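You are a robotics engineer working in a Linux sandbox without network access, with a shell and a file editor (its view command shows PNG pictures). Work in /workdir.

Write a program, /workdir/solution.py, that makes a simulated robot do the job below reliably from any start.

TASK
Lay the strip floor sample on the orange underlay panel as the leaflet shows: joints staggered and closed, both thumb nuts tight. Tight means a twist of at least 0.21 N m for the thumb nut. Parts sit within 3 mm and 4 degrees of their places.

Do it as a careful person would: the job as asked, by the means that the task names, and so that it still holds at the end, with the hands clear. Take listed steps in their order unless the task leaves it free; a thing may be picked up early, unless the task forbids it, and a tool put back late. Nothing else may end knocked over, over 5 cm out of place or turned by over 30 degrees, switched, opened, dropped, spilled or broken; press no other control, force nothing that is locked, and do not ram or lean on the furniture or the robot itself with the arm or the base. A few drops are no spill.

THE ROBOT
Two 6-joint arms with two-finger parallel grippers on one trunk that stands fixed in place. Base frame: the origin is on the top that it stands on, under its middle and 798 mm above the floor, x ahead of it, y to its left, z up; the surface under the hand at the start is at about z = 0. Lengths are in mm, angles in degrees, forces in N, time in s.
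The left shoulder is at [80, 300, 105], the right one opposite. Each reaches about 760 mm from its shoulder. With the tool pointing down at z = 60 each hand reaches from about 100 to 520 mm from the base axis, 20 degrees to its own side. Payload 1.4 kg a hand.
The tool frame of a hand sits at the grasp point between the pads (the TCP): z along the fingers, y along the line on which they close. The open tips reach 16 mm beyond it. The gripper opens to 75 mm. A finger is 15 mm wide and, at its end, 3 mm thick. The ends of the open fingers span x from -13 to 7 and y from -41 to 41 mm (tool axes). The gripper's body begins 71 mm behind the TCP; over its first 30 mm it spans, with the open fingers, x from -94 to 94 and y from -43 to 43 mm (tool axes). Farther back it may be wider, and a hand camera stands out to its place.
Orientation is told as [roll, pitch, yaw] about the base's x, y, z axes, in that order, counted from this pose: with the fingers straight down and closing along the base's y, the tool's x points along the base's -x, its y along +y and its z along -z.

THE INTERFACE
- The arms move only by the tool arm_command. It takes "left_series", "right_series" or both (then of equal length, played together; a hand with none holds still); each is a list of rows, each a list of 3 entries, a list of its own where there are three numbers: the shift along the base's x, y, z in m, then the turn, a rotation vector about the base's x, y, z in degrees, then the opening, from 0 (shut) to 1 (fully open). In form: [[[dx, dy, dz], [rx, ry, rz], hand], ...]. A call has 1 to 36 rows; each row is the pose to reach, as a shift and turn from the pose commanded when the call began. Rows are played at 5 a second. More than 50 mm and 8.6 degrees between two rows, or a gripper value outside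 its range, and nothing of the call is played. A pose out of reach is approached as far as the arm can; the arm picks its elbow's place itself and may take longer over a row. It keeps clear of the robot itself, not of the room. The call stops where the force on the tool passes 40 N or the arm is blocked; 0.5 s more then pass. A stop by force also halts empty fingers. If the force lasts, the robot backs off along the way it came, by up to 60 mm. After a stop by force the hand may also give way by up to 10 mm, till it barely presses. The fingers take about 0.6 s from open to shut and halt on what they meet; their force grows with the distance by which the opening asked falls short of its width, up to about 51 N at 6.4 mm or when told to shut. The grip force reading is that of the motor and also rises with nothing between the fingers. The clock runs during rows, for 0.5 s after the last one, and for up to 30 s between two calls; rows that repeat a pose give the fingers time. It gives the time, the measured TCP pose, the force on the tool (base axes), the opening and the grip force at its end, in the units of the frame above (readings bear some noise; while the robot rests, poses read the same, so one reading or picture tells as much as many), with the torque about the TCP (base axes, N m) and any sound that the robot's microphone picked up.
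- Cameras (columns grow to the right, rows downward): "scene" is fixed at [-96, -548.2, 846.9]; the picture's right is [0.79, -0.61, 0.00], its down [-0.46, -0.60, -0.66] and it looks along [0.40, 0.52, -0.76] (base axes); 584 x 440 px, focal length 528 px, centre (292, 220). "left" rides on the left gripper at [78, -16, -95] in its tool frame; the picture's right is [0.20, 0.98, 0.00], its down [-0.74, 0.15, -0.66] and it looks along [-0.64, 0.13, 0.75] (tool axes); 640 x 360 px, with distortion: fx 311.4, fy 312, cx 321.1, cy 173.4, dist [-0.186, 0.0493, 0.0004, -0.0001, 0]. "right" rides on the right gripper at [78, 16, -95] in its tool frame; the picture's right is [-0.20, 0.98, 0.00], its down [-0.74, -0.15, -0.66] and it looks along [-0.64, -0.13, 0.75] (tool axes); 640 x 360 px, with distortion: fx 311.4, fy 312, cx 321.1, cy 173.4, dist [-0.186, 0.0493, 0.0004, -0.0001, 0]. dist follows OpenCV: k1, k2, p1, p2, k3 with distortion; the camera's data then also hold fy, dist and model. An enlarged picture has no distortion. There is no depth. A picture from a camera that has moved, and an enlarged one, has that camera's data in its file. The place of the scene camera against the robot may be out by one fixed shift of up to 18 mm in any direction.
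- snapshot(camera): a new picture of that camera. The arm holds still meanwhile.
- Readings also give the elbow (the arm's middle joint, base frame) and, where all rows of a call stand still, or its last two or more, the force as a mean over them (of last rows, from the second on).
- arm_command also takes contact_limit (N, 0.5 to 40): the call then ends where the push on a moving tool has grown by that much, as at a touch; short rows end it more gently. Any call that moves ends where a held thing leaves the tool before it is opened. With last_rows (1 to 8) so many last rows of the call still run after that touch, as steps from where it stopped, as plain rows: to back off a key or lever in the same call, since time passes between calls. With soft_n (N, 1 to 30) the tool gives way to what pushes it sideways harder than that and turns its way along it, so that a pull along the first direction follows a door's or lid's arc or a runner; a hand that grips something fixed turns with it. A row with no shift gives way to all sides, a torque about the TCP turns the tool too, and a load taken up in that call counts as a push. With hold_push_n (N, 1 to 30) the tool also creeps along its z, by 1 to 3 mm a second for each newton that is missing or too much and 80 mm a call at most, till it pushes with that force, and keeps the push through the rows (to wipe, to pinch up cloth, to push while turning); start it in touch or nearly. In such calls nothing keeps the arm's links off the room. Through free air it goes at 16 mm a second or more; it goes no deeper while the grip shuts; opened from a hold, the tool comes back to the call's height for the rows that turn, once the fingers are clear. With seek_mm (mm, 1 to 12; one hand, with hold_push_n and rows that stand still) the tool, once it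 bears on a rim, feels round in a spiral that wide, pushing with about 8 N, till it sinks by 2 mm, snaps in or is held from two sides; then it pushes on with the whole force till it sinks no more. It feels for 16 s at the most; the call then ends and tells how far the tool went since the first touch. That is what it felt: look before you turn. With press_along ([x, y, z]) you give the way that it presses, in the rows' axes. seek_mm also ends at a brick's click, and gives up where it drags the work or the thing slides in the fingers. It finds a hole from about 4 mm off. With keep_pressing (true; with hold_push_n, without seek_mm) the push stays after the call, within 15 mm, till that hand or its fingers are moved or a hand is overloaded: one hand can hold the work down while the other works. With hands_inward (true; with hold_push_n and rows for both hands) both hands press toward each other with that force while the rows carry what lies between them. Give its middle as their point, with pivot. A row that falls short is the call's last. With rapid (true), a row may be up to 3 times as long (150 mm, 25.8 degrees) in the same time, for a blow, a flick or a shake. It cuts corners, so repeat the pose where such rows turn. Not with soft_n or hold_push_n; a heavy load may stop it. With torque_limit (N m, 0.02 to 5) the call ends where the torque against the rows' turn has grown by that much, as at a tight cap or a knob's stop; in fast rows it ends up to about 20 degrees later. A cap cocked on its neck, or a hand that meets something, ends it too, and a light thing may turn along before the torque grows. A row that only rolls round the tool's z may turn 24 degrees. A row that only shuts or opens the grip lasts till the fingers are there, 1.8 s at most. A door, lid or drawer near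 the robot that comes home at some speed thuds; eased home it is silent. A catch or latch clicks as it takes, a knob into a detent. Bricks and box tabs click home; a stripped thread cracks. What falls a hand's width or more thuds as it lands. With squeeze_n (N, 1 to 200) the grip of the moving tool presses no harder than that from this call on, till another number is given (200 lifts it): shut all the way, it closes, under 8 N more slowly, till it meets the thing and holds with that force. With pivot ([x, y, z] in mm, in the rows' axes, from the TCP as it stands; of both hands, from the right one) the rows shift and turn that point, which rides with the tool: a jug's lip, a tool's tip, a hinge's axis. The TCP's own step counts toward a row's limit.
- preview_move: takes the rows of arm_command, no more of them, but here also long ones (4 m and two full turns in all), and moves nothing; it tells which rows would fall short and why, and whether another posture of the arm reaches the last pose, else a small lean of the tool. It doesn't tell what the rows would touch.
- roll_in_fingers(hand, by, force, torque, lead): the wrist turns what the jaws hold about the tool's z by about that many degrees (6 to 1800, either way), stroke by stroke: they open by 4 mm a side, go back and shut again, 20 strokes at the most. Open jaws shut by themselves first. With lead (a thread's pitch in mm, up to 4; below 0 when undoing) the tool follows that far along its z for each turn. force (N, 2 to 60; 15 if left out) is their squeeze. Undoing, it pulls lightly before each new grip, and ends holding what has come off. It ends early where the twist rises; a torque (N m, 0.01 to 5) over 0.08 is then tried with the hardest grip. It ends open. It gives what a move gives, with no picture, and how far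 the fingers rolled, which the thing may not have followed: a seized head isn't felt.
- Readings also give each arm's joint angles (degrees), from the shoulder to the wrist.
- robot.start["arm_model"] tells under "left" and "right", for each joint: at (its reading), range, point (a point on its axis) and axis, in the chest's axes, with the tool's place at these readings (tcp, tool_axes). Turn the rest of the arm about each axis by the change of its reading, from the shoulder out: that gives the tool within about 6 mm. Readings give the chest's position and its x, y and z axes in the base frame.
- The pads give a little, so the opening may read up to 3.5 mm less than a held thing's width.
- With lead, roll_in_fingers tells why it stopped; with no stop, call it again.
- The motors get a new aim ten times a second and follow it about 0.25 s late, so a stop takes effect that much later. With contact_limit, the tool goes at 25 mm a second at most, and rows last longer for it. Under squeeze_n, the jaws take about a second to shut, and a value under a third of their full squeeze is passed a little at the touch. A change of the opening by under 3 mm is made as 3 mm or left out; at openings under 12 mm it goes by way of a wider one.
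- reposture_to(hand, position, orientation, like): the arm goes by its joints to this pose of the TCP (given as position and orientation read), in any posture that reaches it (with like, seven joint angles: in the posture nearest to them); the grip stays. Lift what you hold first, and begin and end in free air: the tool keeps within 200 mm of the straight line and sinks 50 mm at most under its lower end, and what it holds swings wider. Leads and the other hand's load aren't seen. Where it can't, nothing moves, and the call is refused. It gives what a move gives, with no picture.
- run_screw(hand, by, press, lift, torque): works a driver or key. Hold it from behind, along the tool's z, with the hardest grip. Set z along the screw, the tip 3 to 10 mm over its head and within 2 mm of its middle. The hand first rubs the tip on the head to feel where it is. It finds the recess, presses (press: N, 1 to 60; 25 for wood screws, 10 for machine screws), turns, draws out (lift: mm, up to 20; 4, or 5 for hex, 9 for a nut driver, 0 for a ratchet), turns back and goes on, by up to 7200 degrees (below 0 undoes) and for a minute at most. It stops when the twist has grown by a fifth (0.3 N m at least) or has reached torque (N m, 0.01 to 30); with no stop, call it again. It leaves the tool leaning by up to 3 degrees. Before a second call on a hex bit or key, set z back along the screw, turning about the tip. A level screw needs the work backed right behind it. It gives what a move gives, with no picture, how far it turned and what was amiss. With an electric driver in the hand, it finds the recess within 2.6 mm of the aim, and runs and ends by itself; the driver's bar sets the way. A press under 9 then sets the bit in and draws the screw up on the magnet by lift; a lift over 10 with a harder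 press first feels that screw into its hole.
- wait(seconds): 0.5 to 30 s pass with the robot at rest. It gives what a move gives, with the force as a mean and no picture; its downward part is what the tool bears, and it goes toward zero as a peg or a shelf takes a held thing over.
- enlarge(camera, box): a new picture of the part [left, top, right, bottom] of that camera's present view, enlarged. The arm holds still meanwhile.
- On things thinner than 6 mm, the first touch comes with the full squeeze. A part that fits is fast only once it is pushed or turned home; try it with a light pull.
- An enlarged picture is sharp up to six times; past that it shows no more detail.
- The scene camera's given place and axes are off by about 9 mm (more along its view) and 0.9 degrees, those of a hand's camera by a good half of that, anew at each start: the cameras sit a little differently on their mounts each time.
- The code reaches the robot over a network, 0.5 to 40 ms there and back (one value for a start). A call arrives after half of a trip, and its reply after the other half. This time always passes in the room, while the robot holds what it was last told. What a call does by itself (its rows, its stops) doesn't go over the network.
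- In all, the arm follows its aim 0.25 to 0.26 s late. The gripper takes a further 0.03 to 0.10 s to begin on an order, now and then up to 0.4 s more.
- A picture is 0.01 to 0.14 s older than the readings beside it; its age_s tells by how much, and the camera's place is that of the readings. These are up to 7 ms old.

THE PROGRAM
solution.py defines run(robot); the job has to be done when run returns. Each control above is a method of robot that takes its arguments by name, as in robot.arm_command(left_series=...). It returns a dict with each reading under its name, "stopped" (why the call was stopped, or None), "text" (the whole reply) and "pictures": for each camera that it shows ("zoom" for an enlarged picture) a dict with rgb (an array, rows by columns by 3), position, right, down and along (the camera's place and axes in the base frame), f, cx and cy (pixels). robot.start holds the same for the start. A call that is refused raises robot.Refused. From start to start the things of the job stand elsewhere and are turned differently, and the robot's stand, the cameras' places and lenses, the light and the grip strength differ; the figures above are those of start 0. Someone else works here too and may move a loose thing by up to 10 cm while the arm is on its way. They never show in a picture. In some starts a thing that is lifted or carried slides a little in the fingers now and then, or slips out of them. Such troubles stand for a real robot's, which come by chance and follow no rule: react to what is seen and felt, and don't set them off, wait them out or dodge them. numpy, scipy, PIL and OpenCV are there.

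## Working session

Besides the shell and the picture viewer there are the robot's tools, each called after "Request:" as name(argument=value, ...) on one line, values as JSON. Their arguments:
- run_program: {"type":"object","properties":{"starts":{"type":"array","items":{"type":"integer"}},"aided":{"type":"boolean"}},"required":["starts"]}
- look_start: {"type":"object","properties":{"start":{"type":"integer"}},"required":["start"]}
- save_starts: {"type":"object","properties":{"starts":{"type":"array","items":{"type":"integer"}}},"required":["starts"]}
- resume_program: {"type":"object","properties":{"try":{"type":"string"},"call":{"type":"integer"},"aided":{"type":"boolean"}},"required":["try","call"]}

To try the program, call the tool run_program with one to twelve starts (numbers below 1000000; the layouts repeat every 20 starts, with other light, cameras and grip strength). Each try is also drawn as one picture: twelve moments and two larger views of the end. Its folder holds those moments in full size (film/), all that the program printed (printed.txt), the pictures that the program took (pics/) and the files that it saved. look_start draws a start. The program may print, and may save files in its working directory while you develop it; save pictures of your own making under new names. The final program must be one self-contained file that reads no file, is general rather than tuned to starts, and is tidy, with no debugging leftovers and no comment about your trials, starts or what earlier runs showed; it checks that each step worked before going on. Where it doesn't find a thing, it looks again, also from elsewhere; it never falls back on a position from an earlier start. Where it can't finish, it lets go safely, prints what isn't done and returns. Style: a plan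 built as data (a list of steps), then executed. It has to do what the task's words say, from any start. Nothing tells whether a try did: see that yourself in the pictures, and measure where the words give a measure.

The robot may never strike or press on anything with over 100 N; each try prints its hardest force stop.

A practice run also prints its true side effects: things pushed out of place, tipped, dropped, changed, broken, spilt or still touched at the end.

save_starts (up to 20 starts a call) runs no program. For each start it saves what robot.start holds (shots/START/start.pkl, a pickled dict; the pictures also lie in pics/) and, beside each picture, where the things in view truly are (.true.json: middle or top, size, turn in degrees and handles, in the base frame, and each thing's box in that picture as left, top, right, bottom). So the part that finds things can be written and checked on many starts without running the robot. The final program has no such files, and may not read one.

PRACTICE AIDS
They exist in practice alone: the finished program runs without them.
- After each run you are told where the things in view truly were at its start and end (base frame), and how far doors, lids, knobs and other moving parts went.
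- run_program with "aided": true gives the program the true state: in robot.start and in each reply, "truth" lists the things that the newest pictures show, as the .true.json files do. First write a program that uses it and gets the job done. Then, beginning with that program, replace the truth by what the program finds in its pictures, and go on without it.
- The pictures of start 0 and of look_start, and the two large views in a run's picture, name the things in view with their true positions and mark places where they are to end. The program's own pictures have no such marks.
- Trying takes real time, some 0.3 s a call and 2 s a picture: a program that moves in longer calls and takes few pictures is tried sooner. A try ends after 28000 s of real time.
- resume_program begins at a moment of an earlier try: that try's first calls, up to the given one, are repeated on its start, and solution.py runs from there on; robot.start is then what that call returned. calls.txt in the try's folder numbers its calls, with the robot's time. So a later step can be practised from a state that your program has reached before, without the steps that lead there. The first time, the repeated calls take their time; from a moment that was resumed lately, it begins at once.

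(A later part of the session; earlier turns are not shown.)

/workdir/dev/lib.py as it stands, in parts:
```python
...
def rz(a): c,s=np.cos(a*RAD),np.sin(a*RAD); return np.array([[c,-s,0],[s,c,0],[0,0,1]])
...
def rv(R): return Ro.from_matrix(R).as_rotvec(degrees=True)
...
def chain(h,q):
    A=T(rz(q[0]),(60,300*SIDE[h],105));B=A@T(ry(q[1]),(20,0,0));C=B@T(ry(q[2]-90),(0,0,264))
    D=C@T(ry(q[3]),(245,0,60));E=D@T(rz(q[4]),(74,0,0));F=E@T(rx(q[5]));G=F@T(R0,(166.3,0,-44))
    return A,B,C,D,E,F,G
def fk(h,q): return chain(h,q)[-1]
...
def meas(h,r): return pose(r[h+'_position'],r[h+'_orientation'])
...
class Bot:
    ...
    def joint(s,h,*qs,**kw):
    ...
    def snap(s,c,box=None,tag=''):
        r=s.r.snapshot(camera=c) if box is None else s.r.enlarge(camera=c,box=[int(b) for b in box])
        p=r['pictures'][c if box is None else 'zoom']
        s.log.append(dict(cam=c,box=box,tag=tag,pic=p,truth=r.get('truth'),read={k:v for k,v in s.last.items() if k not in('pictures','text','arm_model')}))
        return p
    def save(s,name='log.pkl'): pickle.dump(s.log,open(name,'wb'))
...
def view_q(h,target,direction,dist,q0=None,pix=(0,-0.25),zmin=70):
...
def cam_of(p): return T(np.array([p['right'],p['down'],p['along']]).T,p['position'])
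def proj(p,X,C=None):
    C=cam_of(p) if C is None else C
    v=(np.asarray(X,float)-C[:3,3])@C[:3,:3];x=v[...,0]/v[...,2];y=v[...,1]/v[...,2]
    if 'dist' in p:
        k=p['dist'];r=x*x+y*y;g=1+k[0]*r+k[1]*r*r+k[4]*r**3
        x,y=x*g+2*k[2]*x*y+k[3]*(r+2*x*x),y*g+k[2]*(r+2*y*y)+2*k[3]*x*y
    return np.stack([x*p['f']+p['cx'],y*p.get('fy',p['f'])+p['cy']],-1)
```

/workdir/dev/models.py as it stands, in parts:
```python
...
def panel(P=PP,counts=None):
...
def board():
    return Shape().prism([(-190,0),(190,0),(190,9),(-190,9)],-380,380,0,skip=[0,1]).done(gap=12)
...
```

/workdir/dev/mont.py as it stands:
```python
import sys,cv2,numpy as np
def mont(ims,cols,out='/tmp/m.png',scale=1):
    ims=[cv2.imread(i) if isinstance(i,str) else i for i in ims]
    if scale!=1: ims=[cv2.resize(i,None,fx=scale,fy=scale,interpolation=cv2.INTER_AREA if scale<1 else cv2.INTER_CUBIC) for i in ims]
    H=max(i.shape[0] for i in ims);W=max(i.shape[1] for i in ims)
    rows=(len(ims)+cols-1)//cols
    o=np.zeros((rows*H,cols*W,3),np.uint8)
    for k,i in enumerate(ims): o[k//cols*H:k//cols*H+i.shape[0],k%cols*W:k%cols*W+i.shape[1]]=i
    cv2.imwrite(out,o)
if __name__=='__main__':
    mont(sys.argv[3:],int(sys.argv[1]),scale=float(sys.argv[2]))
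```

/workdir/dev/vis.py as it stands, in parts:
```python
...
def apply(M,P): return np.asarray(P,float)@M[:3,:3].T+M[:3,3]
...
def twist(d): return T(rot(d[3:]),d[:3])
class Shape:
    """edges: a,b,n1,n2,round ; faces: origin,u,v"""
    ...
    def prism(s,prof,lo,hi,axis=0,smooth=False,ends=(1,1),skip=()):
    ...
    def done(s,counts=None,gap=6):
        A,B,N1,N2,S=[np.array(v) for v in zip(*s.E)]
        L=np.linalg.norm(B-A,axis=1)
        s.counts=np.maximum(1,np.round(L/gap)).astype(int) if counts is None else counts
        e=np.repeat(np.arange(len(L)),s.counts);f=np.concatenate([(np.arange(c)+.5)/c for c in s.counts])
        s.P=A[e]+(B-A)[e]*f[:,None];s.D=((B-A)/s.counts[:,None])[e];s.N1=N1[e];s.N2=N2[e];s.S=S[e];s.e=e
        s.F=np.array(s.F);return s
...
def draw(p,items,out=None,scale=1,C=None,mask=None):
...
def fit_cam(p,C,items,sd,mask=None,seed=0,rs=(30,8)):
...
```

View /tmp/m.png

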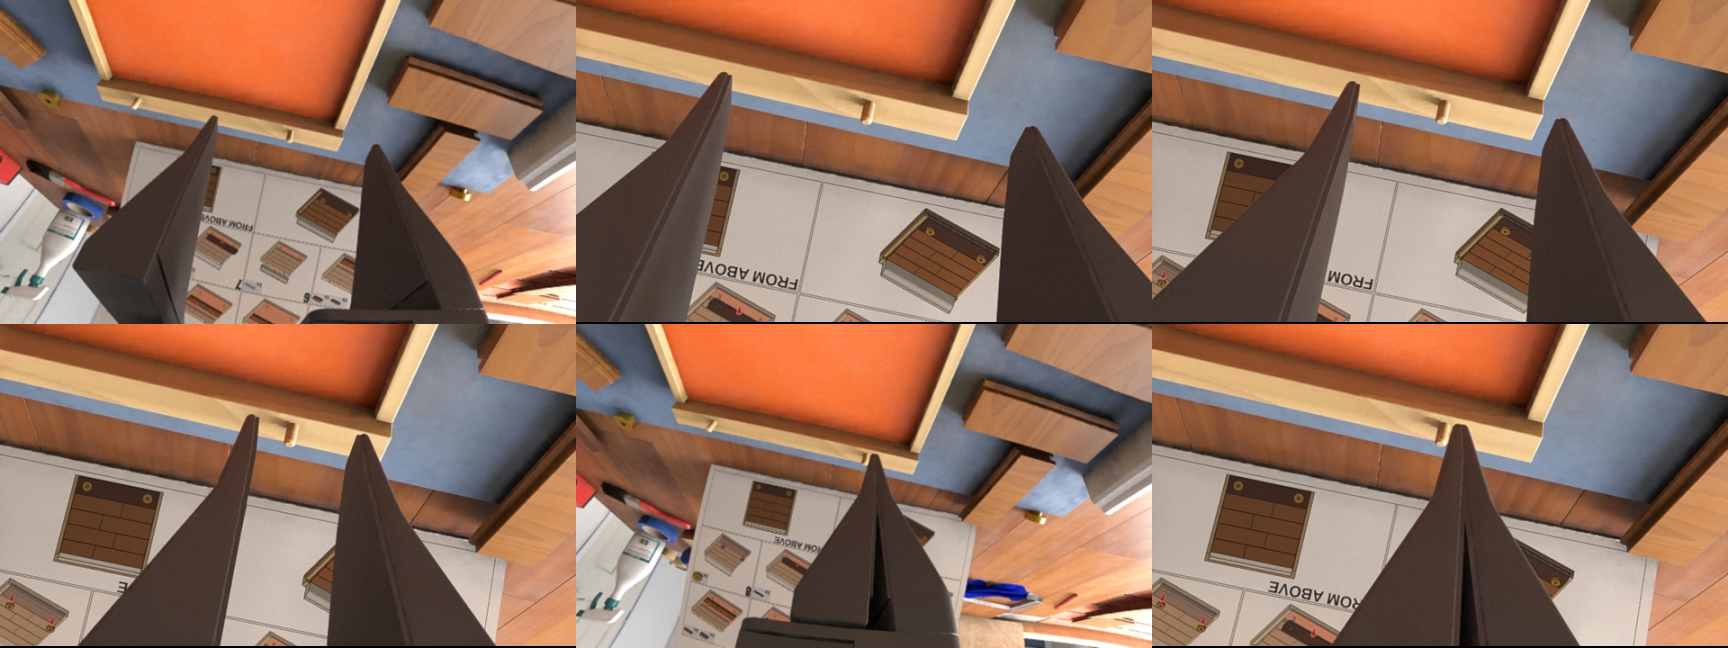

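```bash
cd /workdir; ls -ld --time-style=full-iso runs/00[67]*/solution.py runs/00[67]*/film.png | awk '{print $7,$9}'; cd dev; python3 - <<'E'
from lib import *
import re
for l in open('../runs/007_start0/printed.txt'):
    m=re.match(r'([\d.]+) \[(.*?)\] \[(.*?)\]',l)
    if m:
        qc=np.array(m[2].split(),float);e=np.array(m[3].split(),float);A=fk('left',qc);B=fk('left',qc+e)
        print(m[1],(rz(-qc[0])@(B[:3,3]-A[:3,3])).round(1),(rz(-qc[0])@rv(B[:3,:3]@A[:3,:3].T)).round(1),end=' | ')
E
```

```text
00:00:00.000000000 runs/006_start0/film.png
19:51:31.719265036 runs/006_start0/solution.py
00:00:00.000000000 runs/006_start14/film.png
19:51:32.538483022 runs/006_start14/solution.py
00:00:00.000000000 runs/007_start0/film.png
20:08:08.951112921 runs/007_start0/solution.py
1.8 [ 0.4 -0.7 -0.6] [-0.1  0.  -0.1] | 2.6 [ 0.4 -0.7 -0.6] [-0.1  0.  -0.1] | 3.3 [-0.7 -1.1 -0.1] [-0.1  0.1 -0.1] | 4.0 [-0.6 -0.9  1. ] [-0.4 -0.2  0.1] | 4.8 [-0.4 -1.3  1.1] [-0.3 -0.3 -0. ] | 5.5 [-0.4 -0.2  1. ] [-0.2 -0.3  0.1] | 6.2 [-0.6 -0.8  1. ] [-0.1 -0.2  0.1] | 7.0 [-0.2 -0.7  1.1] [-0.3 -0.1  0.1] | 7.7 [ 0.  -0.8  0.6] [-0.1 -0.1  0.1] | 8.5 [-0.6 -0.6  0.9] [ 0.  -0.2  0.2] | 9.2 [-0.4  0.5  0.3] [0.3 0.  0.2] | 9.9 [ 0.1  0.9 -0.8] [0.1 0.2 0. ] | 10.7 [ 1.   1.8 -0.9] [-0.1  0.3  0.1] | 11.4 [ 0.4  1.2 -1.4] [0.3 0.4 0. ] | 12.2 [-0.3  1.3 -1.7] [ 0.1  0.3 -0.1] | 12.9 [-0.2  1.4 -1.6] [-0.   0.6  0. ] | 13.6 [-0.1  0.4 -0.7] [ 0.3  0.4 -0.1] | 14.4 [ 0.2  0.8 -1.1] [ 0.1  0.2 -0.1] | 15.1 [ 0.2  0.7 -1. ] [ 0.   0.4 -0.1] | 15.8 [-0.1  0.9 -1.3] [ 0.3  0.4 -0.2] | 16.6 [-0.   1.5 -1.4] [ 0.2  0.7 -0.2] | 17.3 [ 0.6  1.9 -0.8] [ 0.1  0.3 -0.2] | 18.1 [-0.1 -1.3  0.5] [ 0.2 -0.  -0.1] | 18.8 [ 0.5 -1.   1.1] [ 0.  -0.2 -0. ] | 19.5 [-0.1 -0.9  0.8] [ 0.2  0.  -0.1] | 20.3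 [ 0.9  0.2 -0.1] [0.3 0.5 0. ] | 21.0 [ 0.5  0.3 -0.2] [0.  0.4 0. ] | 21.7 [ 0.3  0.5 -0.4] [0.  0.2 0. ] | 22.5 [ 0.3  0.8 -0.5] [0.1 0.4 0.1] | 23.2 [ 0.2  0.2 -0.5] [0.2 0.4 0. ] | 24.7 [-0.4 -2.2  1.7] [ 0.   0.2 -0.2] | 25.4 [-0.2 -1.   1.7] [ 0.   0.2 -0.1] | 26.7 [ 0.9 -1.  -0.1] [0.1 0.2 0. ] | 27.5 [ 0.8 -0.8 -0.1] [0.1 0.2 0. ] | 30.4 [-1.3 -1.1  2.8] [-0.1  0.   0. ] | 31.1 [-1.3 -1.3  2.5] [-0.1  0.   0. ] | 34.1 [ 1.1  1.9 -2.1] [0.  0.1 0. ] | 34.8 [ 1.   2.3 -2.1] [0.1 0.  0.1] | 
```

```bash
cd /workdir/dev; export OMP_NUM_THREADS=1 OPENBLAS_NUM_THREADS=1; cat > calib.py <<'E'
from models import *
def torq(h,q):
    A,B,C,D,E,F,G=chain(h,q)
    ms=[(1,1.5,apply(B,(0,0,132))),(2,1.0,apply(C,(120,0,55))),(3,.45,apply(D,(60,0,0))),(4,.4,apply(E,(20,0,0))),(5,.8,apply(F,(70,0,-15)))]
    ax=[(A[:3,3],A[:3,2]),(B[:3,3],B[:3,1]),(C[:3,3],C[:3,1]),(D[:3,3],D[:3,1]),(E[:3,3],E[:3,2]),(F[:3,3],F[:3,0])]
    return np.array([sum(np.cross(p-o,(0,0,-9.81*m))@a for k,m,p in ms if k>=j)/1000 for j,(o,a) in enumerate(ax)])
def tool(h,q,x,tau=None):
    b=T(p=(60,300*SIDE[h],0));tau=torq(h,q) if tau is None else tau
    return b@twist(x[12:18])@inv(b)@fk(h,q+x[:6]+x[18:24]*tau)
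def camera(h,q,x,tau=None): return tool(h,q,x,tau)@CAM[h]@twist(x[6:12])
def solve(h,D):
    Q=[ik(h,meas(h,d['l']['read'])) for d in D];TA=[torq(h,q) for q in Q]
    Ls=[np.linalg.cholesky(np.linalg.inv(d['cov']*9+np.diag([.3,.3,.3,.05,.05,.05])**2)).T for d in D]
    def res(x):
        o=[]
        for k,d in enumerate(D):
            C=camera(h,Q[k],x,TA[k]);o.append(Ls[k]@np.r_[d['C'][:3,3]-C[:3,3],rv(d['C'][:3,:3]@C[:3,:3].T)])
        return np.r_[np.concatenate(o),x/np.r_[[3]*6,[3]*3,[.3]*3,[10]*3,[1.5]*3,[.3]*6]]
    return least_squares(res,np.zeros(24),loss='soft_l1').x
if __name__=='__main__':
    P,data=pickle.load(open('/tmp/cal2.pkl','rb'));X={}
    for run in ['006_start0','006_start14']:
        for h in SIDE: X[run[4:],h]=solve(h,[d for d in data if d['run']==run and d['l']['cam']==h and d['q']>.75]);print(X[run[4:],h])
    pickle.dump(X,open('/tmp/X.pkl','wb'))
E
python3 calib.py
cat > ../solution.py <<'E'
import sys; sys.path.insert(0,'/workdir/dev')
from calib import *
def run(robot):
    b=Bot(robot);X=pickle.load(open('/tmp/X.pkl','rb'))
    b.joint('right',[0,0,85,75,0,0],[-60,-10,90,70,0,0])
    def look(h,t,d,dist,w=60):
        q=view_q(h,t,d,dist,zmin=85);q0=b.q(h)
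        b.joint(h,[q0[0],0,85,75,q0[4],q0[5]],[q[0],0,85,75,q[4],q[5]],q)
        p=b.snap(h);u=proj(p,t,camera(h,b.q(h),X['start14',h]))
        u=np.clip(u,[w,w*9/16],[640-w,360-w*9/16])
        b.snap(h,[u[0]-w,u[1]-w*9/16,u[0]+w,u[1]+w*9/16])
    L='left';R='right'
    look(L,[274,258,18],[0,-1,-.5],200)
    look(L,[274,114,18],[.2,.6,-1],200)
    look(L,[448,363,11],[-.7,0,-1],220,70)
    look(L,[210,388,11],[1,.1,-.9],200,70)
    look(L,[400,345,11],[0,1,-.7],200,80)
    look(L,[400,395,11],[0,-1,-.7],200,80)
    look(L,[507,30,55],[1,-.6,-.8],190)
    look(L,[507,30,55],[.2,.6,-1],190)
    look(L,[290,40,50],[.3,-1,-.7],190)
    look(L,[290,40,50],[1,.2,-1],190)
    look(L,[591,193,9],[1,-.2,-.8],190)
    b.joint(L,[b.q(L)[0],0,85,75,0,0],[60,-10,90,70,0,0])
    look(R,[257,-366,18],[1,0,-.7],200,70)
    look(R,[287,-366,18],[.3,.1,-1],200,70)
    look(R,[497,-366,18],[-.5,.3,-1],200,70)
    look(R,[507,-130,55],[1,.3,-.8],190)
    look(R,[290,-140,50],[.3,1,-.7],190)
    look(R,[532,-441,9],[.5,0,-1],190)
    # the left fingers seen by the right camera
    for ql in ([-55,15,75,70,0,90],[-55,15,75,70,0,0]):
        b.joint(R,[10,-10,90,70,0,0]);b.joint(L,[-20,0,80,70,0,0],ql)
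        t=b.M(L)[:3,3]+(0,0,40)
        for d in([0.1,1,-.1],[.8,1,-.3]):
            b.joint(R,view_q(R,t,d,300,zmin=130));b.snap(R)
    b.save()
E
```

```text
[  0.46   0.24   0.61  -3.84  -1.66  -3.93  -2.18  -5.34   1.66  -0.19  -0.25  -0.17 -14.93   4.36   0.34   0.4   -0.92   0.11  -0.     0.03  -0.1    0.44   0.4    1.86]
[ 0.32  0.37 -1.44  1.26 -1.67 -0.67  0.79 -1.29 -6.43  0.13  0.   -0.04  2.01  1.68 -3.46 -0.2  -0.96  0.08  0.    0.04  0.13  0.2   0.44  0.25]
[-0.42  0.2  -0.07 -0.59  1.62 -0.94 -2.13 -1.45  1.24  0.26  0.25  0.28 -0.04 -1.93 -1.05 -0.27 -1.15 -0.11  0.    0.06  0.06  0.34  0.99  0.1 ]
[-0.28  0.61 -0.13 -0.8   1.41 -5.35  1.59  0.22 -6.58 -0.28  0.31  0.12 -1.71  0.92 -1.   -0.28 -1.42 -0.07 -0.    0.04  0.04  0.35  0.41  0.14]
```

Request:
run_program(starts=[14])

```text
start 14: the program ran to its end; ended at 128 s after 65 calls; force stops 0; side effects: none; picture: runs/008_start14/film.png
truly, at the start (base frame, mm): underlay panel middle [391.0, -50.0, 36.0], turned -90.0 degrees; long floor strip middle [274.0, 186.0, 18.0], turned -91.0 degrees; short floor strip middle [196.0, -199.0, 17.0], turned 132.0 degrees; short floor strip middle [357.0, -261.0, 18.0], turned -89.0 degrees; long floor strip middle [357.0, 186.0, 18.0], turned -91.0 degrees; long floor strip middle [438.0, 186.0, 18.0], turned -90.0 degrees; short floor strip middle [439.0, -261.0, 18.0], turned -89.0 degrees; short floor strip middle [520.0, -261.0, 18.0], turned -90.0 degrees; long floor strip middle [521.0, 186.0, 18.0], turned -89.0 degrees; skirting board middle [329.0, 376.0, 11.0], turned -6.0 degrees; threshold bar middle [377.0, -366.0, 18.0], turned 0.0 degrees; thumb nut middle [591.0, 193.0, 9.0], turned -13.0 degrees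; thumb nut middle [532.0, -441.0, 9.0], turned 129.0 degrees; blue work board middle [392.0, -50.0, 5.0], turned -90.0 degrees; strip floor leaflet middle [732.0, -77.0, 133.0], turned -93.0 degrees; spirit level middle [680.0, -615.0, 26.0], turned 0.0 degrees
truly, at the end (base frame, mm): underlay panel middle [391.0, -50.0, 36.0], turned -90.0 degrees; long floor strip middle [274.0, 186.0, 18.0], turned -91.0 degrees; short floor strip middle [196.0, -199.0, 17.0], turned 132.0 degrees; short floor strip middle [357.0, -261.0, 18.0], turned -89.0 degrees; long floor strip middle [357.0, 186.0, 18.0], turned -91.0 degrees; long floor strip middle [438.0, 186.0, 18.0], turned -90.0 degrees; short floor strip middle [439.0, -261.0, 18.0], turned -89.0 degrees; short floor strip middle [520.0, -261.0, 18.0], turned -90.0 degrees; long floor strip middle [521.0, 186.0, 18.0], turned -89.0 degrees; skirting board middle [329.0, 376.0, 11.0], turned -6.0 degrees; threshold bar middle [377.0, -366.0, 18.0], turned 0.0 degrees; thumb nut middle [591.0, 193.0, 9.0], turned -13.0 degrees; thumb nut middle [532.0, -441.0, 9.0], turned 129.0 degrees; blue work board middle [392.0, -50.0, 5.0], turned -90.0 degrees
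```

```bash
cd /workdir; python3 dev/mont.py 4 0.7 runs/008_start14/pics/*zoom.png $(ls runs/008_start14/pics/*right.png | tail -4)
```

```text
(no output)
```

View /tmp/m.png

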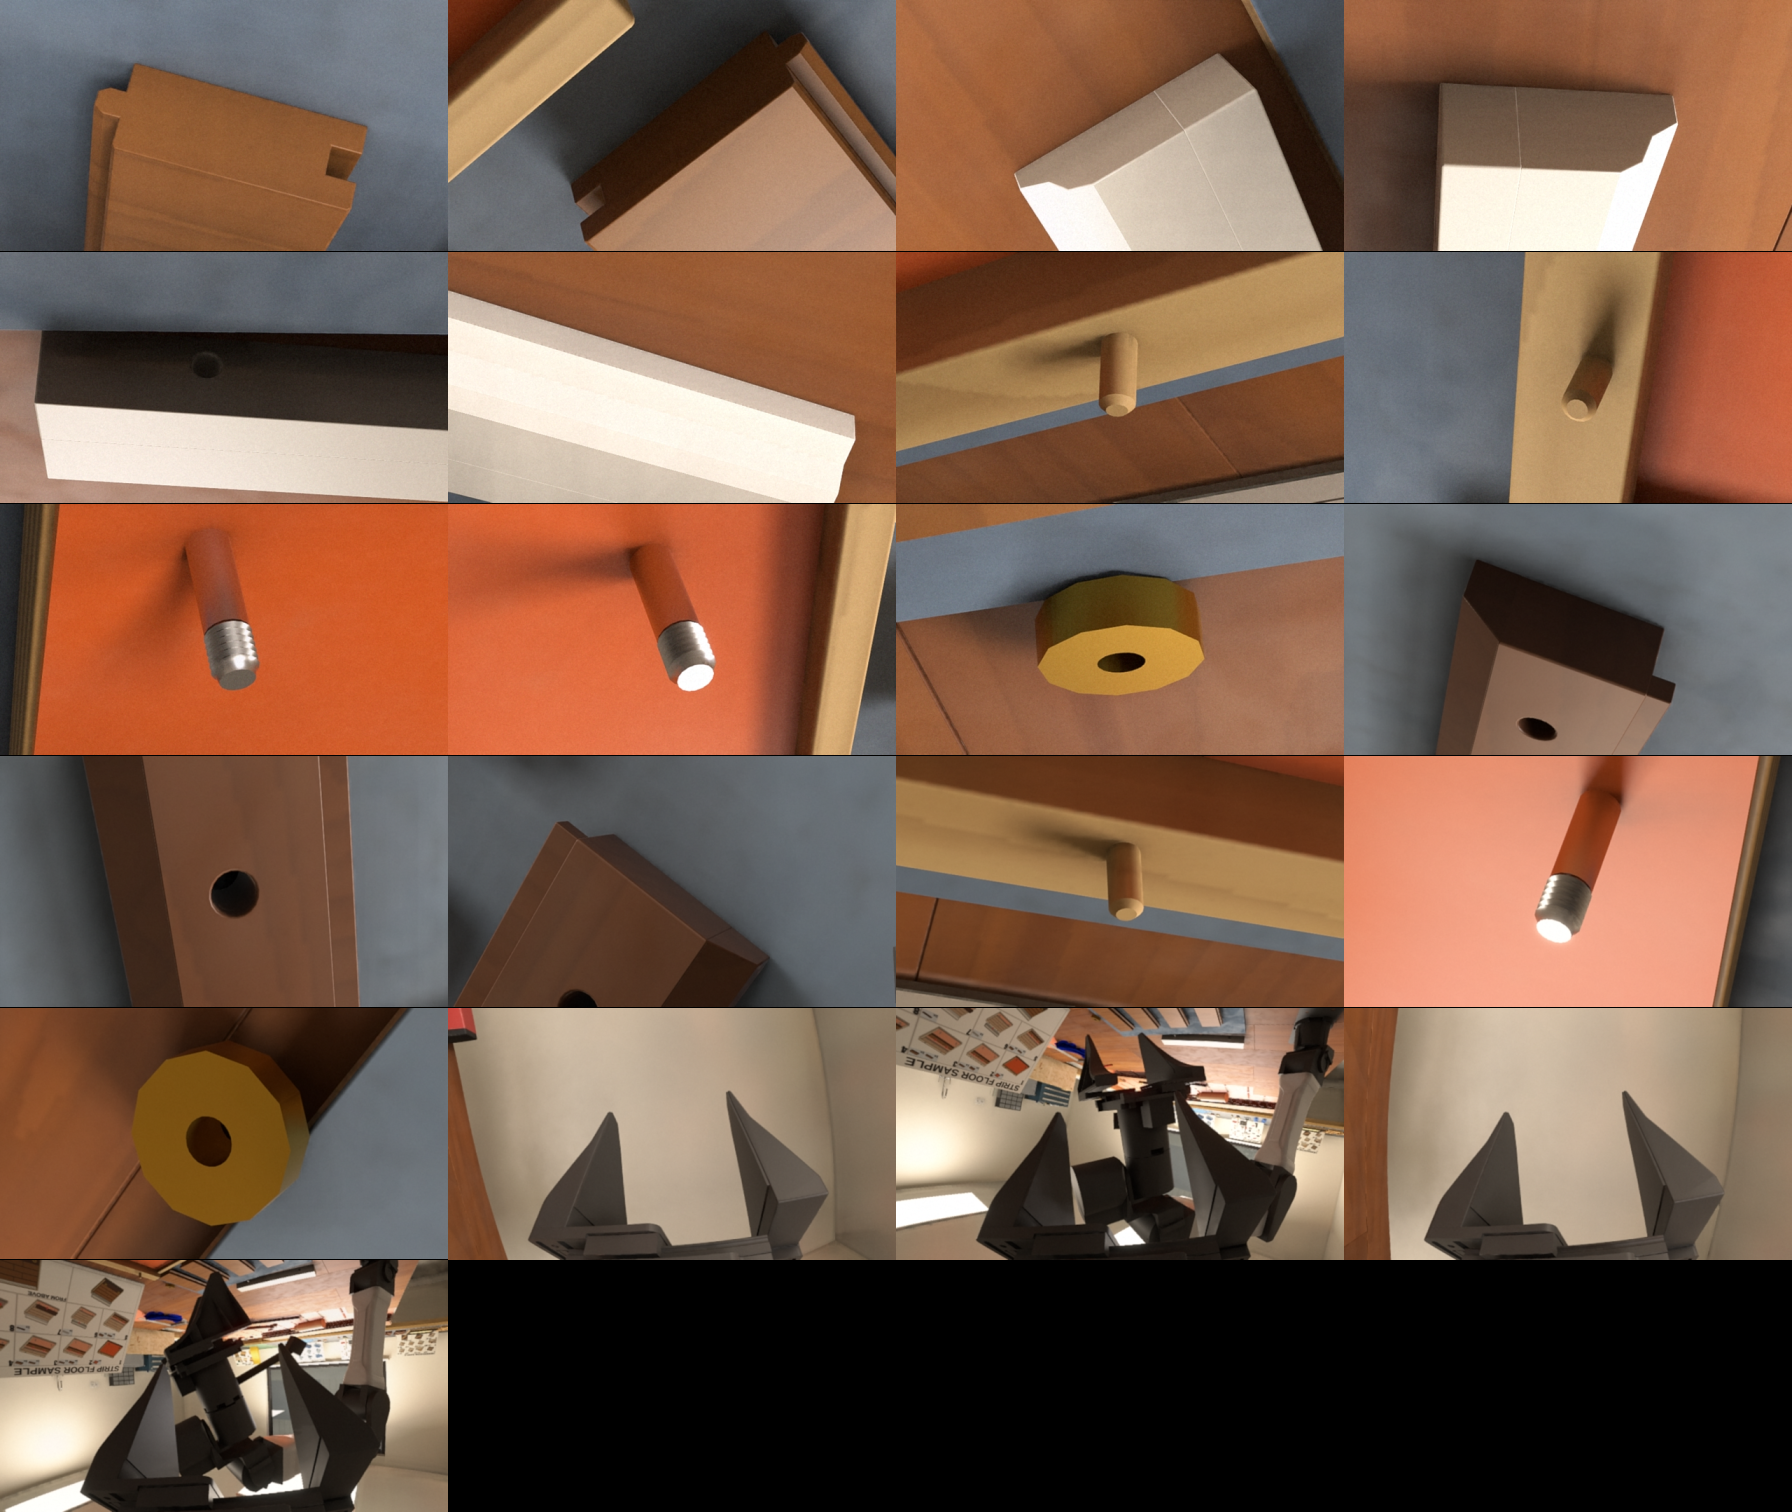

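```bash
cd /workdir/dev; export OMP_NUM_THREADS=1 OPENBLAS_NUM_THREADS=1; cat > rect.py <<'E'
from calib import *
from mont import mont
X=pickle.load(open('/tmp/X.pkl','rb'))
L=pickle.load(open('../runs/008_start14/log.pkl','rb'))
def cam(k,L=L,st='start14'):
    l=L[k];return camera(l['cam'],ik(l['cam'],meas(l['cam'],l['read'])),X[st,l['cam']])
def rect(k,M,u,v,o,size=(34,30),s=8):
    a,b=np.meshgrid(np.arange(-size[0]*s,size[0]*s)/s,-np.arange(-size[1]*s,size[1]*s)/s)
    P=apply(M,np.array(o)+a[...,None]*u+b[...,None]*v);uv=proj(L[k]['pic'],P,cam(k)).astype(np.float32)
    im=cv2.remap(L[k]['pic']['rgb'][:,:,::-1],uv[...,0],uv[...,1],cv2.INTER_CUBIC);im=(255*(im/255)**.7).astype(np.uint8)
    for g in range(-30,31,10):
        for g2 in range(-30,31,10): cv2.circle(im,((size[0]+g)*s,(size[1]-g2)*s),1 if g or g2 else 3,(0,255,0),-1)
    return im
if __name__=='__main__':
    ex,ey,ez=np.eye(3)
    ims=[rect(1,T(rz(-91),(274,186,18)),ey,ez,(-72.5,0,0)),rect(7,T(rz(-6),(329,376,11)),ey,ez,(-120,0,0)),rect(9,T(rz(-6),(329,376,11)),ex,ez,(90,-25,0)),
     rect(23,T(rz(0),(377,-366,18)),ey,ez,(-120,0,0)),rect(25,T(rz(0),(377,-366,18)),ey,ex,(-100,0,9)),rect(33,T(rz(0),(532,-441,9)),ex,ey,(0,0,7))]
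    mont(ims,3)
E
python3 rect.py
```

```text
(no output)
```

View /tmp/m.png

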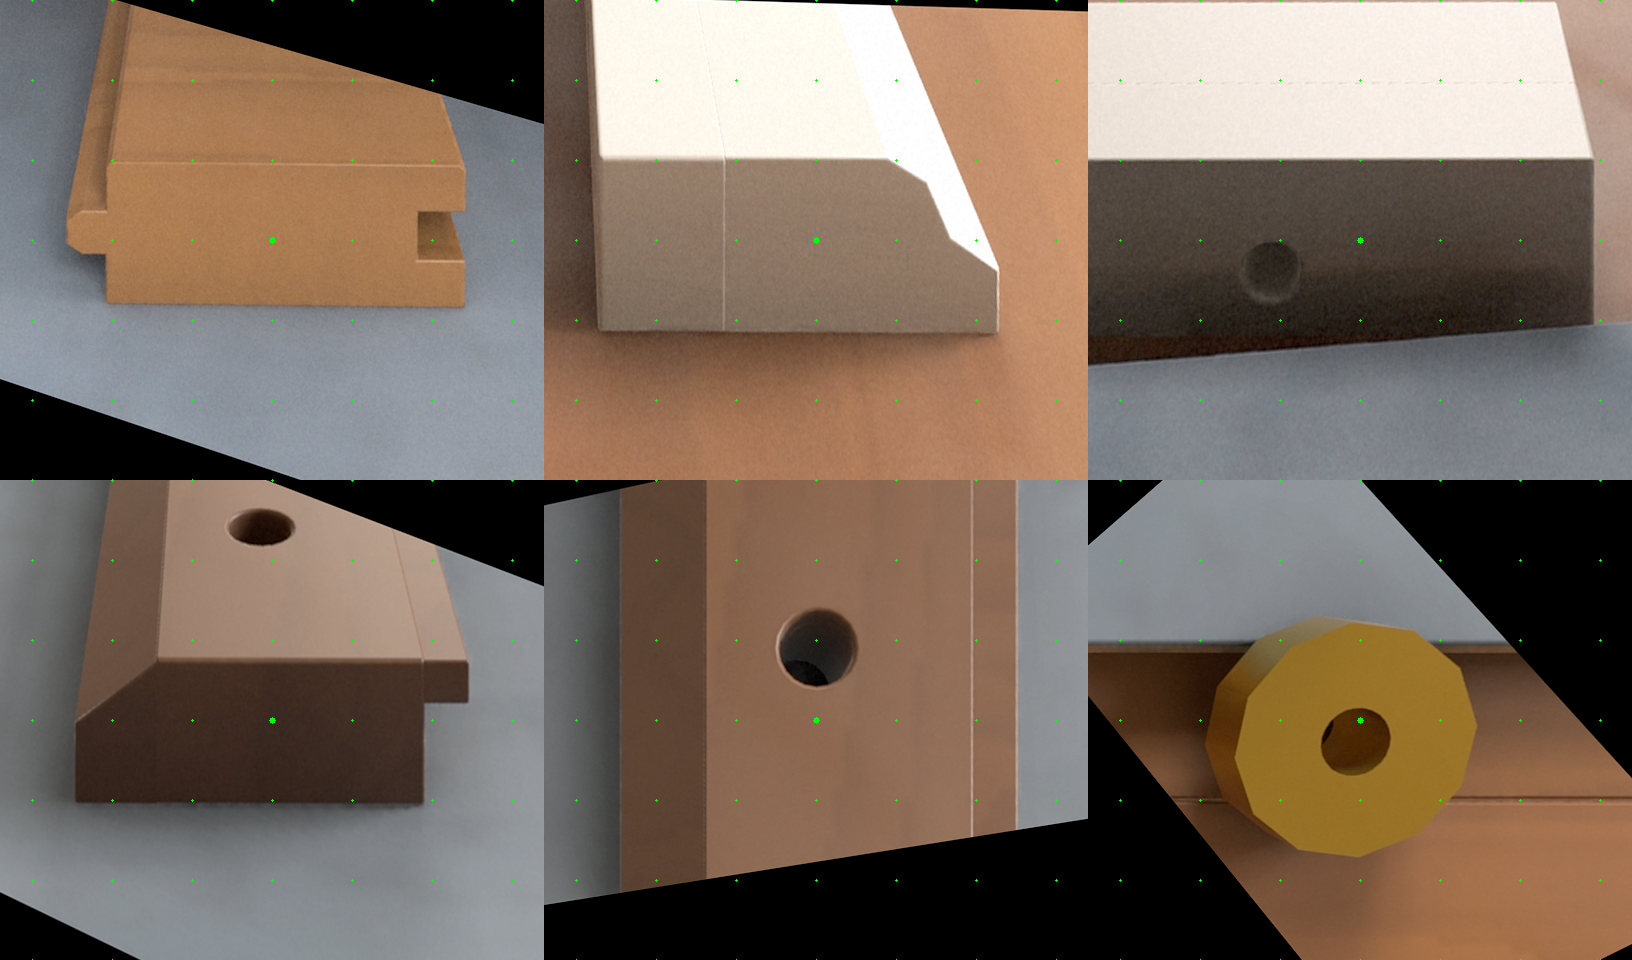

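```bash
cd /workdir/dev; export OMP_NUM_THREADS=1 OPENBLAS_NUM_THREADS=1; cat > t6.py <<'E'
from rect import *
P,data=pickle.load(open('/tmp/cal2.pkl','rb'))
P.update(dy=114.5,dx=80,dtop=54,top=50,sy=-101,sx=90,floor=22.2)
Mp=T(rz(-90),(391,-50,9));Mb=data[-1]['Mb'];B=board();ims=[]
sh=panel(P);fine=panel(P,None);fine=panel(P,np.maximum(fine.counts*3,1))
for k in [12,14,16,18,28,30]:
    p=L[k]['pic'];C,q,cov=fit_cam(p,cam(k),[(sh,Mp),(B,Mb)],[.7,.7,.7,.12,.12,.12],data[80 if k<22 else 120]['mask'],rs=(6,))
    z=L[k+1]['pic'];print(q,C[:3,3]-cam(k)[:3,3],rv(C[:3,:3]@cam(k)[:3,:3].T))
    # zoom vs raw offset
    H,W=z['rgb'].shape[:2];a,b=np.meshgrid(np.arange(W),np.arange(H));d=np.dstack([(a-z['cx'])/z['f'],(b-z['cy'])/z['f'],a*0+1.])
    uv=proj(p,d,np.eye(4)).astype(np.float32);w=cv2.remap(p['rgb'],uv[...,0],uv[...,1],cv2.INTER_CUBIC)
    g=lambda i:cv2.GaussianBlur(i.astype(np.float32).mean(2),(0,0),4)
    M=cv2.findTransformECC(g(z['rgb']),g(w),np.eye(2,3,dtype=np.float32),cv2.MOTION_TRANSLATION)[1];print('  shift raw px',M[:,2]*p['f']/z['f'])
    ims.append(draw(z,[(fine,Mp)],C=C)[:,120:520])
mont(ims,3,scale=1.3)
E
python3 t6.py
```

```text
0.8405625840155067 [ 0.12 -0.35 -0.12] [ 0.03 -0.26 -0.02]
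  shift raw px [-0.15 -0.34]
0.8758814661954051 [ 0.38  0.97 -0.34] [0.02 0.07 0.04]
  shift raw px [-1.06  0.09]
0.6581676519516034 [0.88 0.57 0.9 ] [ 0.05  0.17 -0.03]
  shift raw px [-0.26 -0.27]
0.7687531640090702 [-0.4  -0.58 -0.88] [-0.08 -0.06  0.02]
  shift raw px [-0.48  0.38]
0.8842913291808845 [ 0.15 -0.42 -0.4 ] [ 0.12 -0.14  0.06]
  shift raw px [-0.37 -0.23]
0.7403752218865174 [ 0.92 -0.85  0.45] [-0.07  0.1   0.06]
  shift raw px [-0.31 -0.29]
```

View /tmp/m.png

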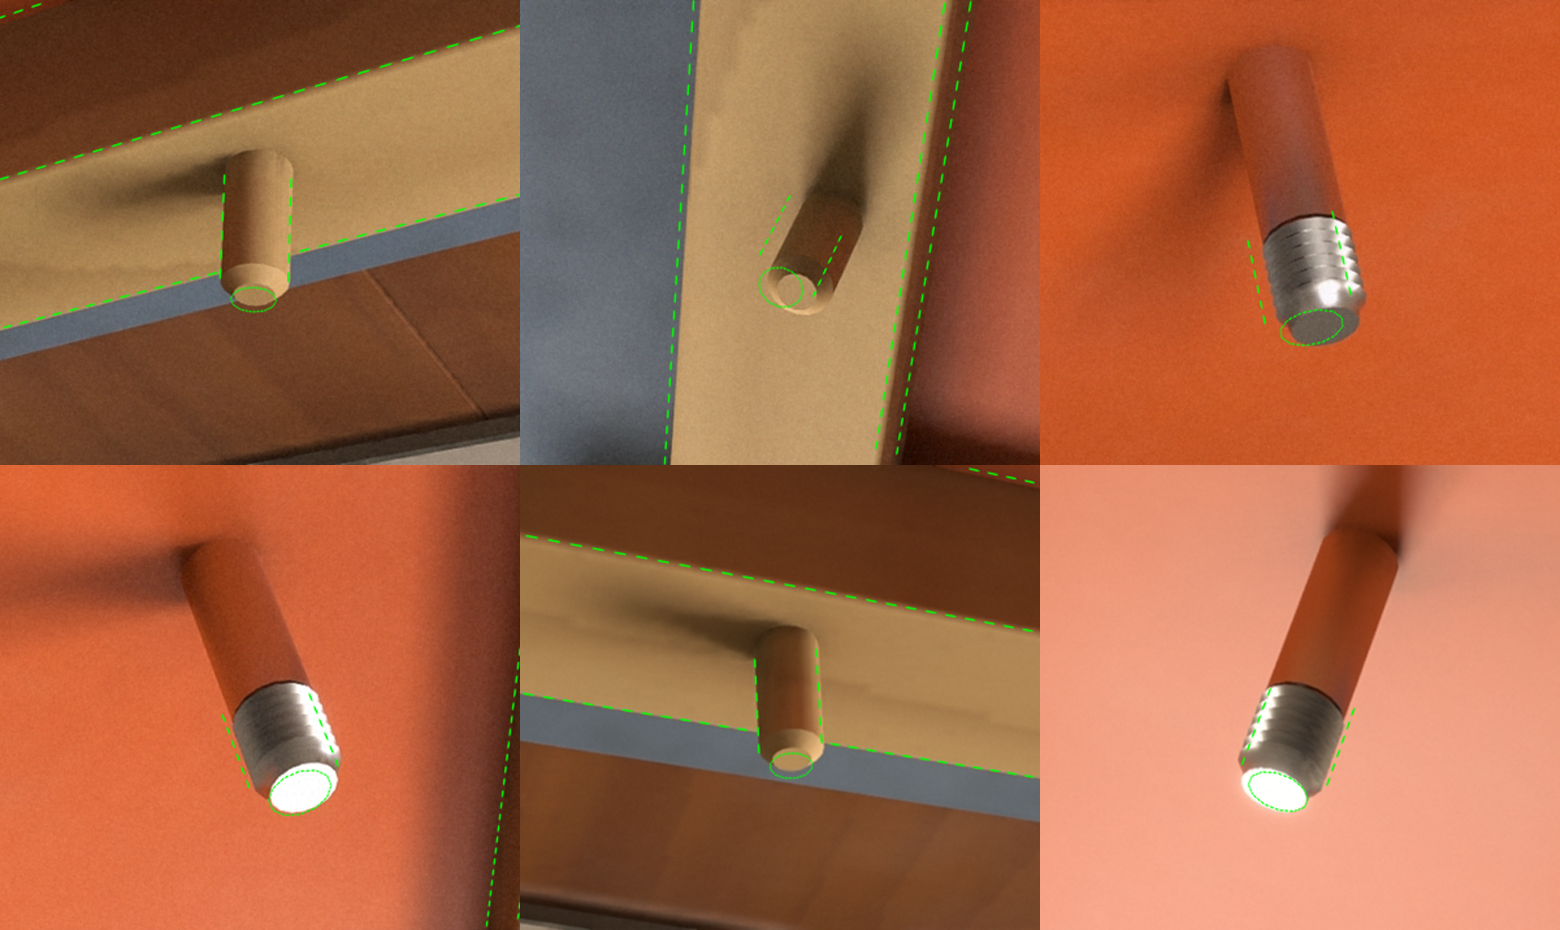

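```bash
cd /workdir/dev; export OMP_NUM_THREADS=1 OPENBLAS_NUM_THREADS=1; cat > t7.py <<'E'
from rect import *
import json,glob
fs=sorted(glob.glob('../runs/007_start0/pics/*_left.png'))[1:]
x=X['start0','left'];C=CAM['left']@twist(x[6:12]);eye=C[:3,3];print(eye)
ims=[]
for f in fs:
    p=json.load(open(f[:-3]+'json'));p['cx']-=.5;p['cy']-=.5;I=cv2.imread(f)
    ang,t=np.meshgrid(np.arange(30,72,.1),np.arange(-.7,.9,.002),indexing='ij')
    d=np.dstack([-np.sin(ang*RAD),t,np.cos(ang*RAD)])
    uv=proj(p,eye+d*100,C).astype(np.float32);im=cv2.remap(I,uv[...,0],uv[...,1],cv2.INTER_CUBIC);im=(255*(im/255)**.6).astype(np.uint8)
    ims.append(im)
mont([ims[0],ims[1],ims[2],ims[3]],2)
# side views by the other camera
for k,(u,v) in zip([-3,-1],[((0,1,0),(0,0,1)),((1,0,0),(0,0,1))]):
    l=L[k];G=tool('left',ik('left',meas('left',l['read'])),X['start14','left']);print(apply(inv(G),cam(k)[:3,3]))
ims=[]
for k,u,o in [(-3,(0,1,0),(0,0,-30)),(-1,(1,0,0),(0,-38,-30))]:
    l=L[k];G=tool('left',ik('left',meas('left',l['read'])),X['start14','left'])
    ims.append(rect(k,G,np.array(u),np.array((0,0,-1)),o,size=(110,70),s=3))
mont(ims,2,'/tmp/a.png')
a=cv2.imread('/tmp/m.png');b=cv2.imread('/tmp/a.png');cv2.imwrite('/tmp/m.png',np.vstack([a,np.pad(b,((0,0),(0,a.shape[1]-b.shape[1]),(0,0)))]))
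E
python3 t7.py
```

```text
[ 80.44 -18.72 -90.24]
[-279.5   115.03  -80.51]
[-115.46 -280.86  -80.26]
```

View /tmp/m.png

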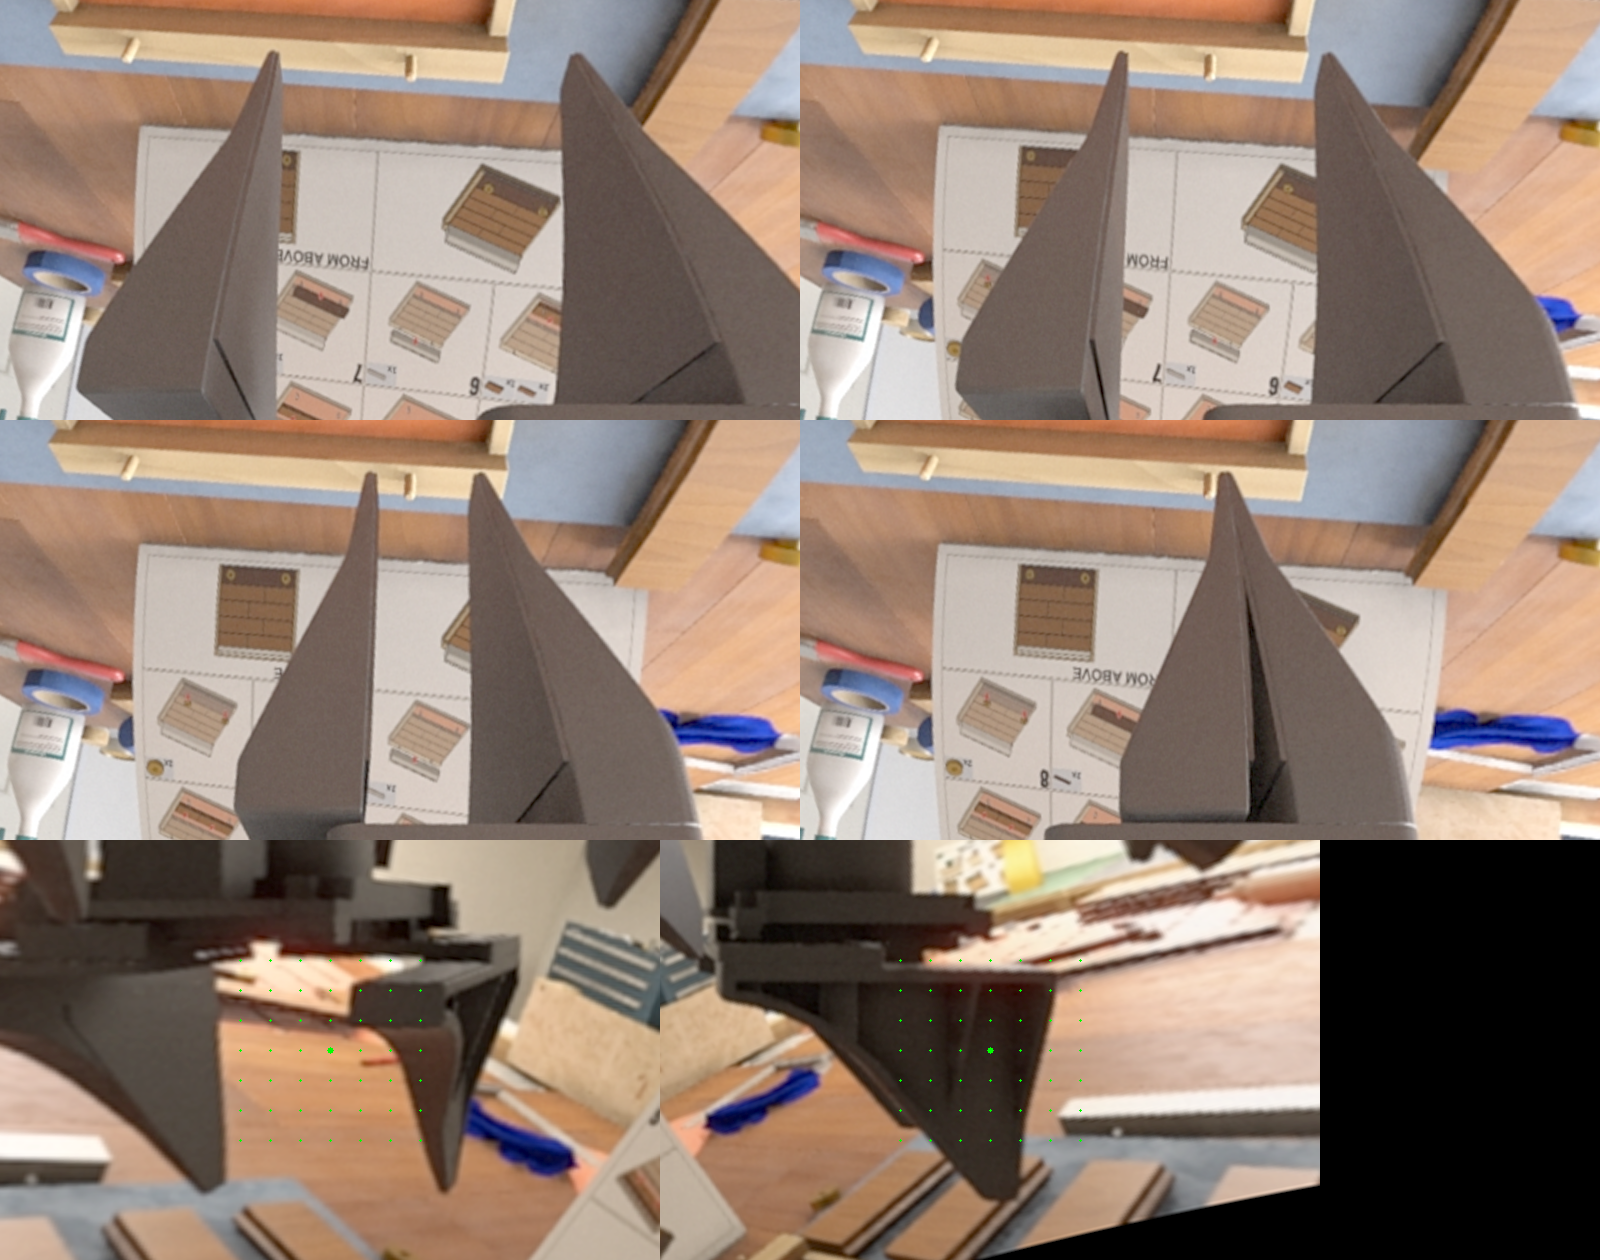

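```bash
cd /workdir/dev; export OMP_NUM_THREADS=1 OPENBLAS_NUM_THREADS=1; cat > t8.py <<'E'
from calib import *
np.set_printoptions(precision=4)
P,data=pickle.load(open('/tmp/cal2.pkl','rb'))
for run in ['006_start0','006_start14']:
  for h in SIDE:
    A=np.array([inv(meas(h,d['l']['read']))@cam_of(d['p']) for d in data if d['l']['cam']==h and d['run']==run])
    print(h,A.mean(0)[:3,3],A.std(0)[:3,3],Ro.from_matrix(A[:,:3,:3]).mean().as_euler('xyz',degrees=True),A.std(0)[:3,:3].mean()*57)
def leaf(p,counts=None):
    s=Shape().prism([(p['y'],p['z']),(p['y']+2,p['z']),(p['y']+p['run']+2,p['top']),(p['y']+p['run'],p['top'])],-p['w'],p['w'],0,skip=[1,2],ends=(0,0))
    for x in(-p['w'],p['w']): s.E.append((np.array([x,p['y'],p['z']]),np.array([x,p['y']+p['run'],p['top']]),np.array([0,-1.,.4]),np.array([np.sign(x),0,0]),False))
    return s.done(counts,10)
from mont import mont
ims=[]
for k,M in [(1,T(rz(-87),(676,124,0))),(3,T(rz(-87),(676,124,0))),(74,T(rz(-93),(732,-77,0))),(113,T(rz(-93),(732,-77,0)))]:
    d=data[k];ims.append(draw(d['p'],[(leaf(dict(y=-96.5,z=0,run=112,top=265,w=210)),M)],C=d['C']))
mont(ims,2)
E
python3 t8.py
```

```text
left [ 77.7545 -16.0594 -94.9851] [0.2916 0.3376 0.1916] [-41.0561   0.0025  78.3118] 0.05331808933048901
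right [ 77.9781  15.6097 -94.2275] [0.6125 0.5474 0.2966] [-41.021   -0.0607 101.6782] 0.044912632147855666
left [ 77.6814 -16.22   -94.9936] [0.4116 0.2874 0.2109] [-41.0339  -0.0233  78.3261] 0.03743652410013231
right [ 78.5769  15.9835 -94.6187] [0.9537 1.0664 0.3718] [-41.0385   0.0142 101.7559] 0.028756138339757764
```

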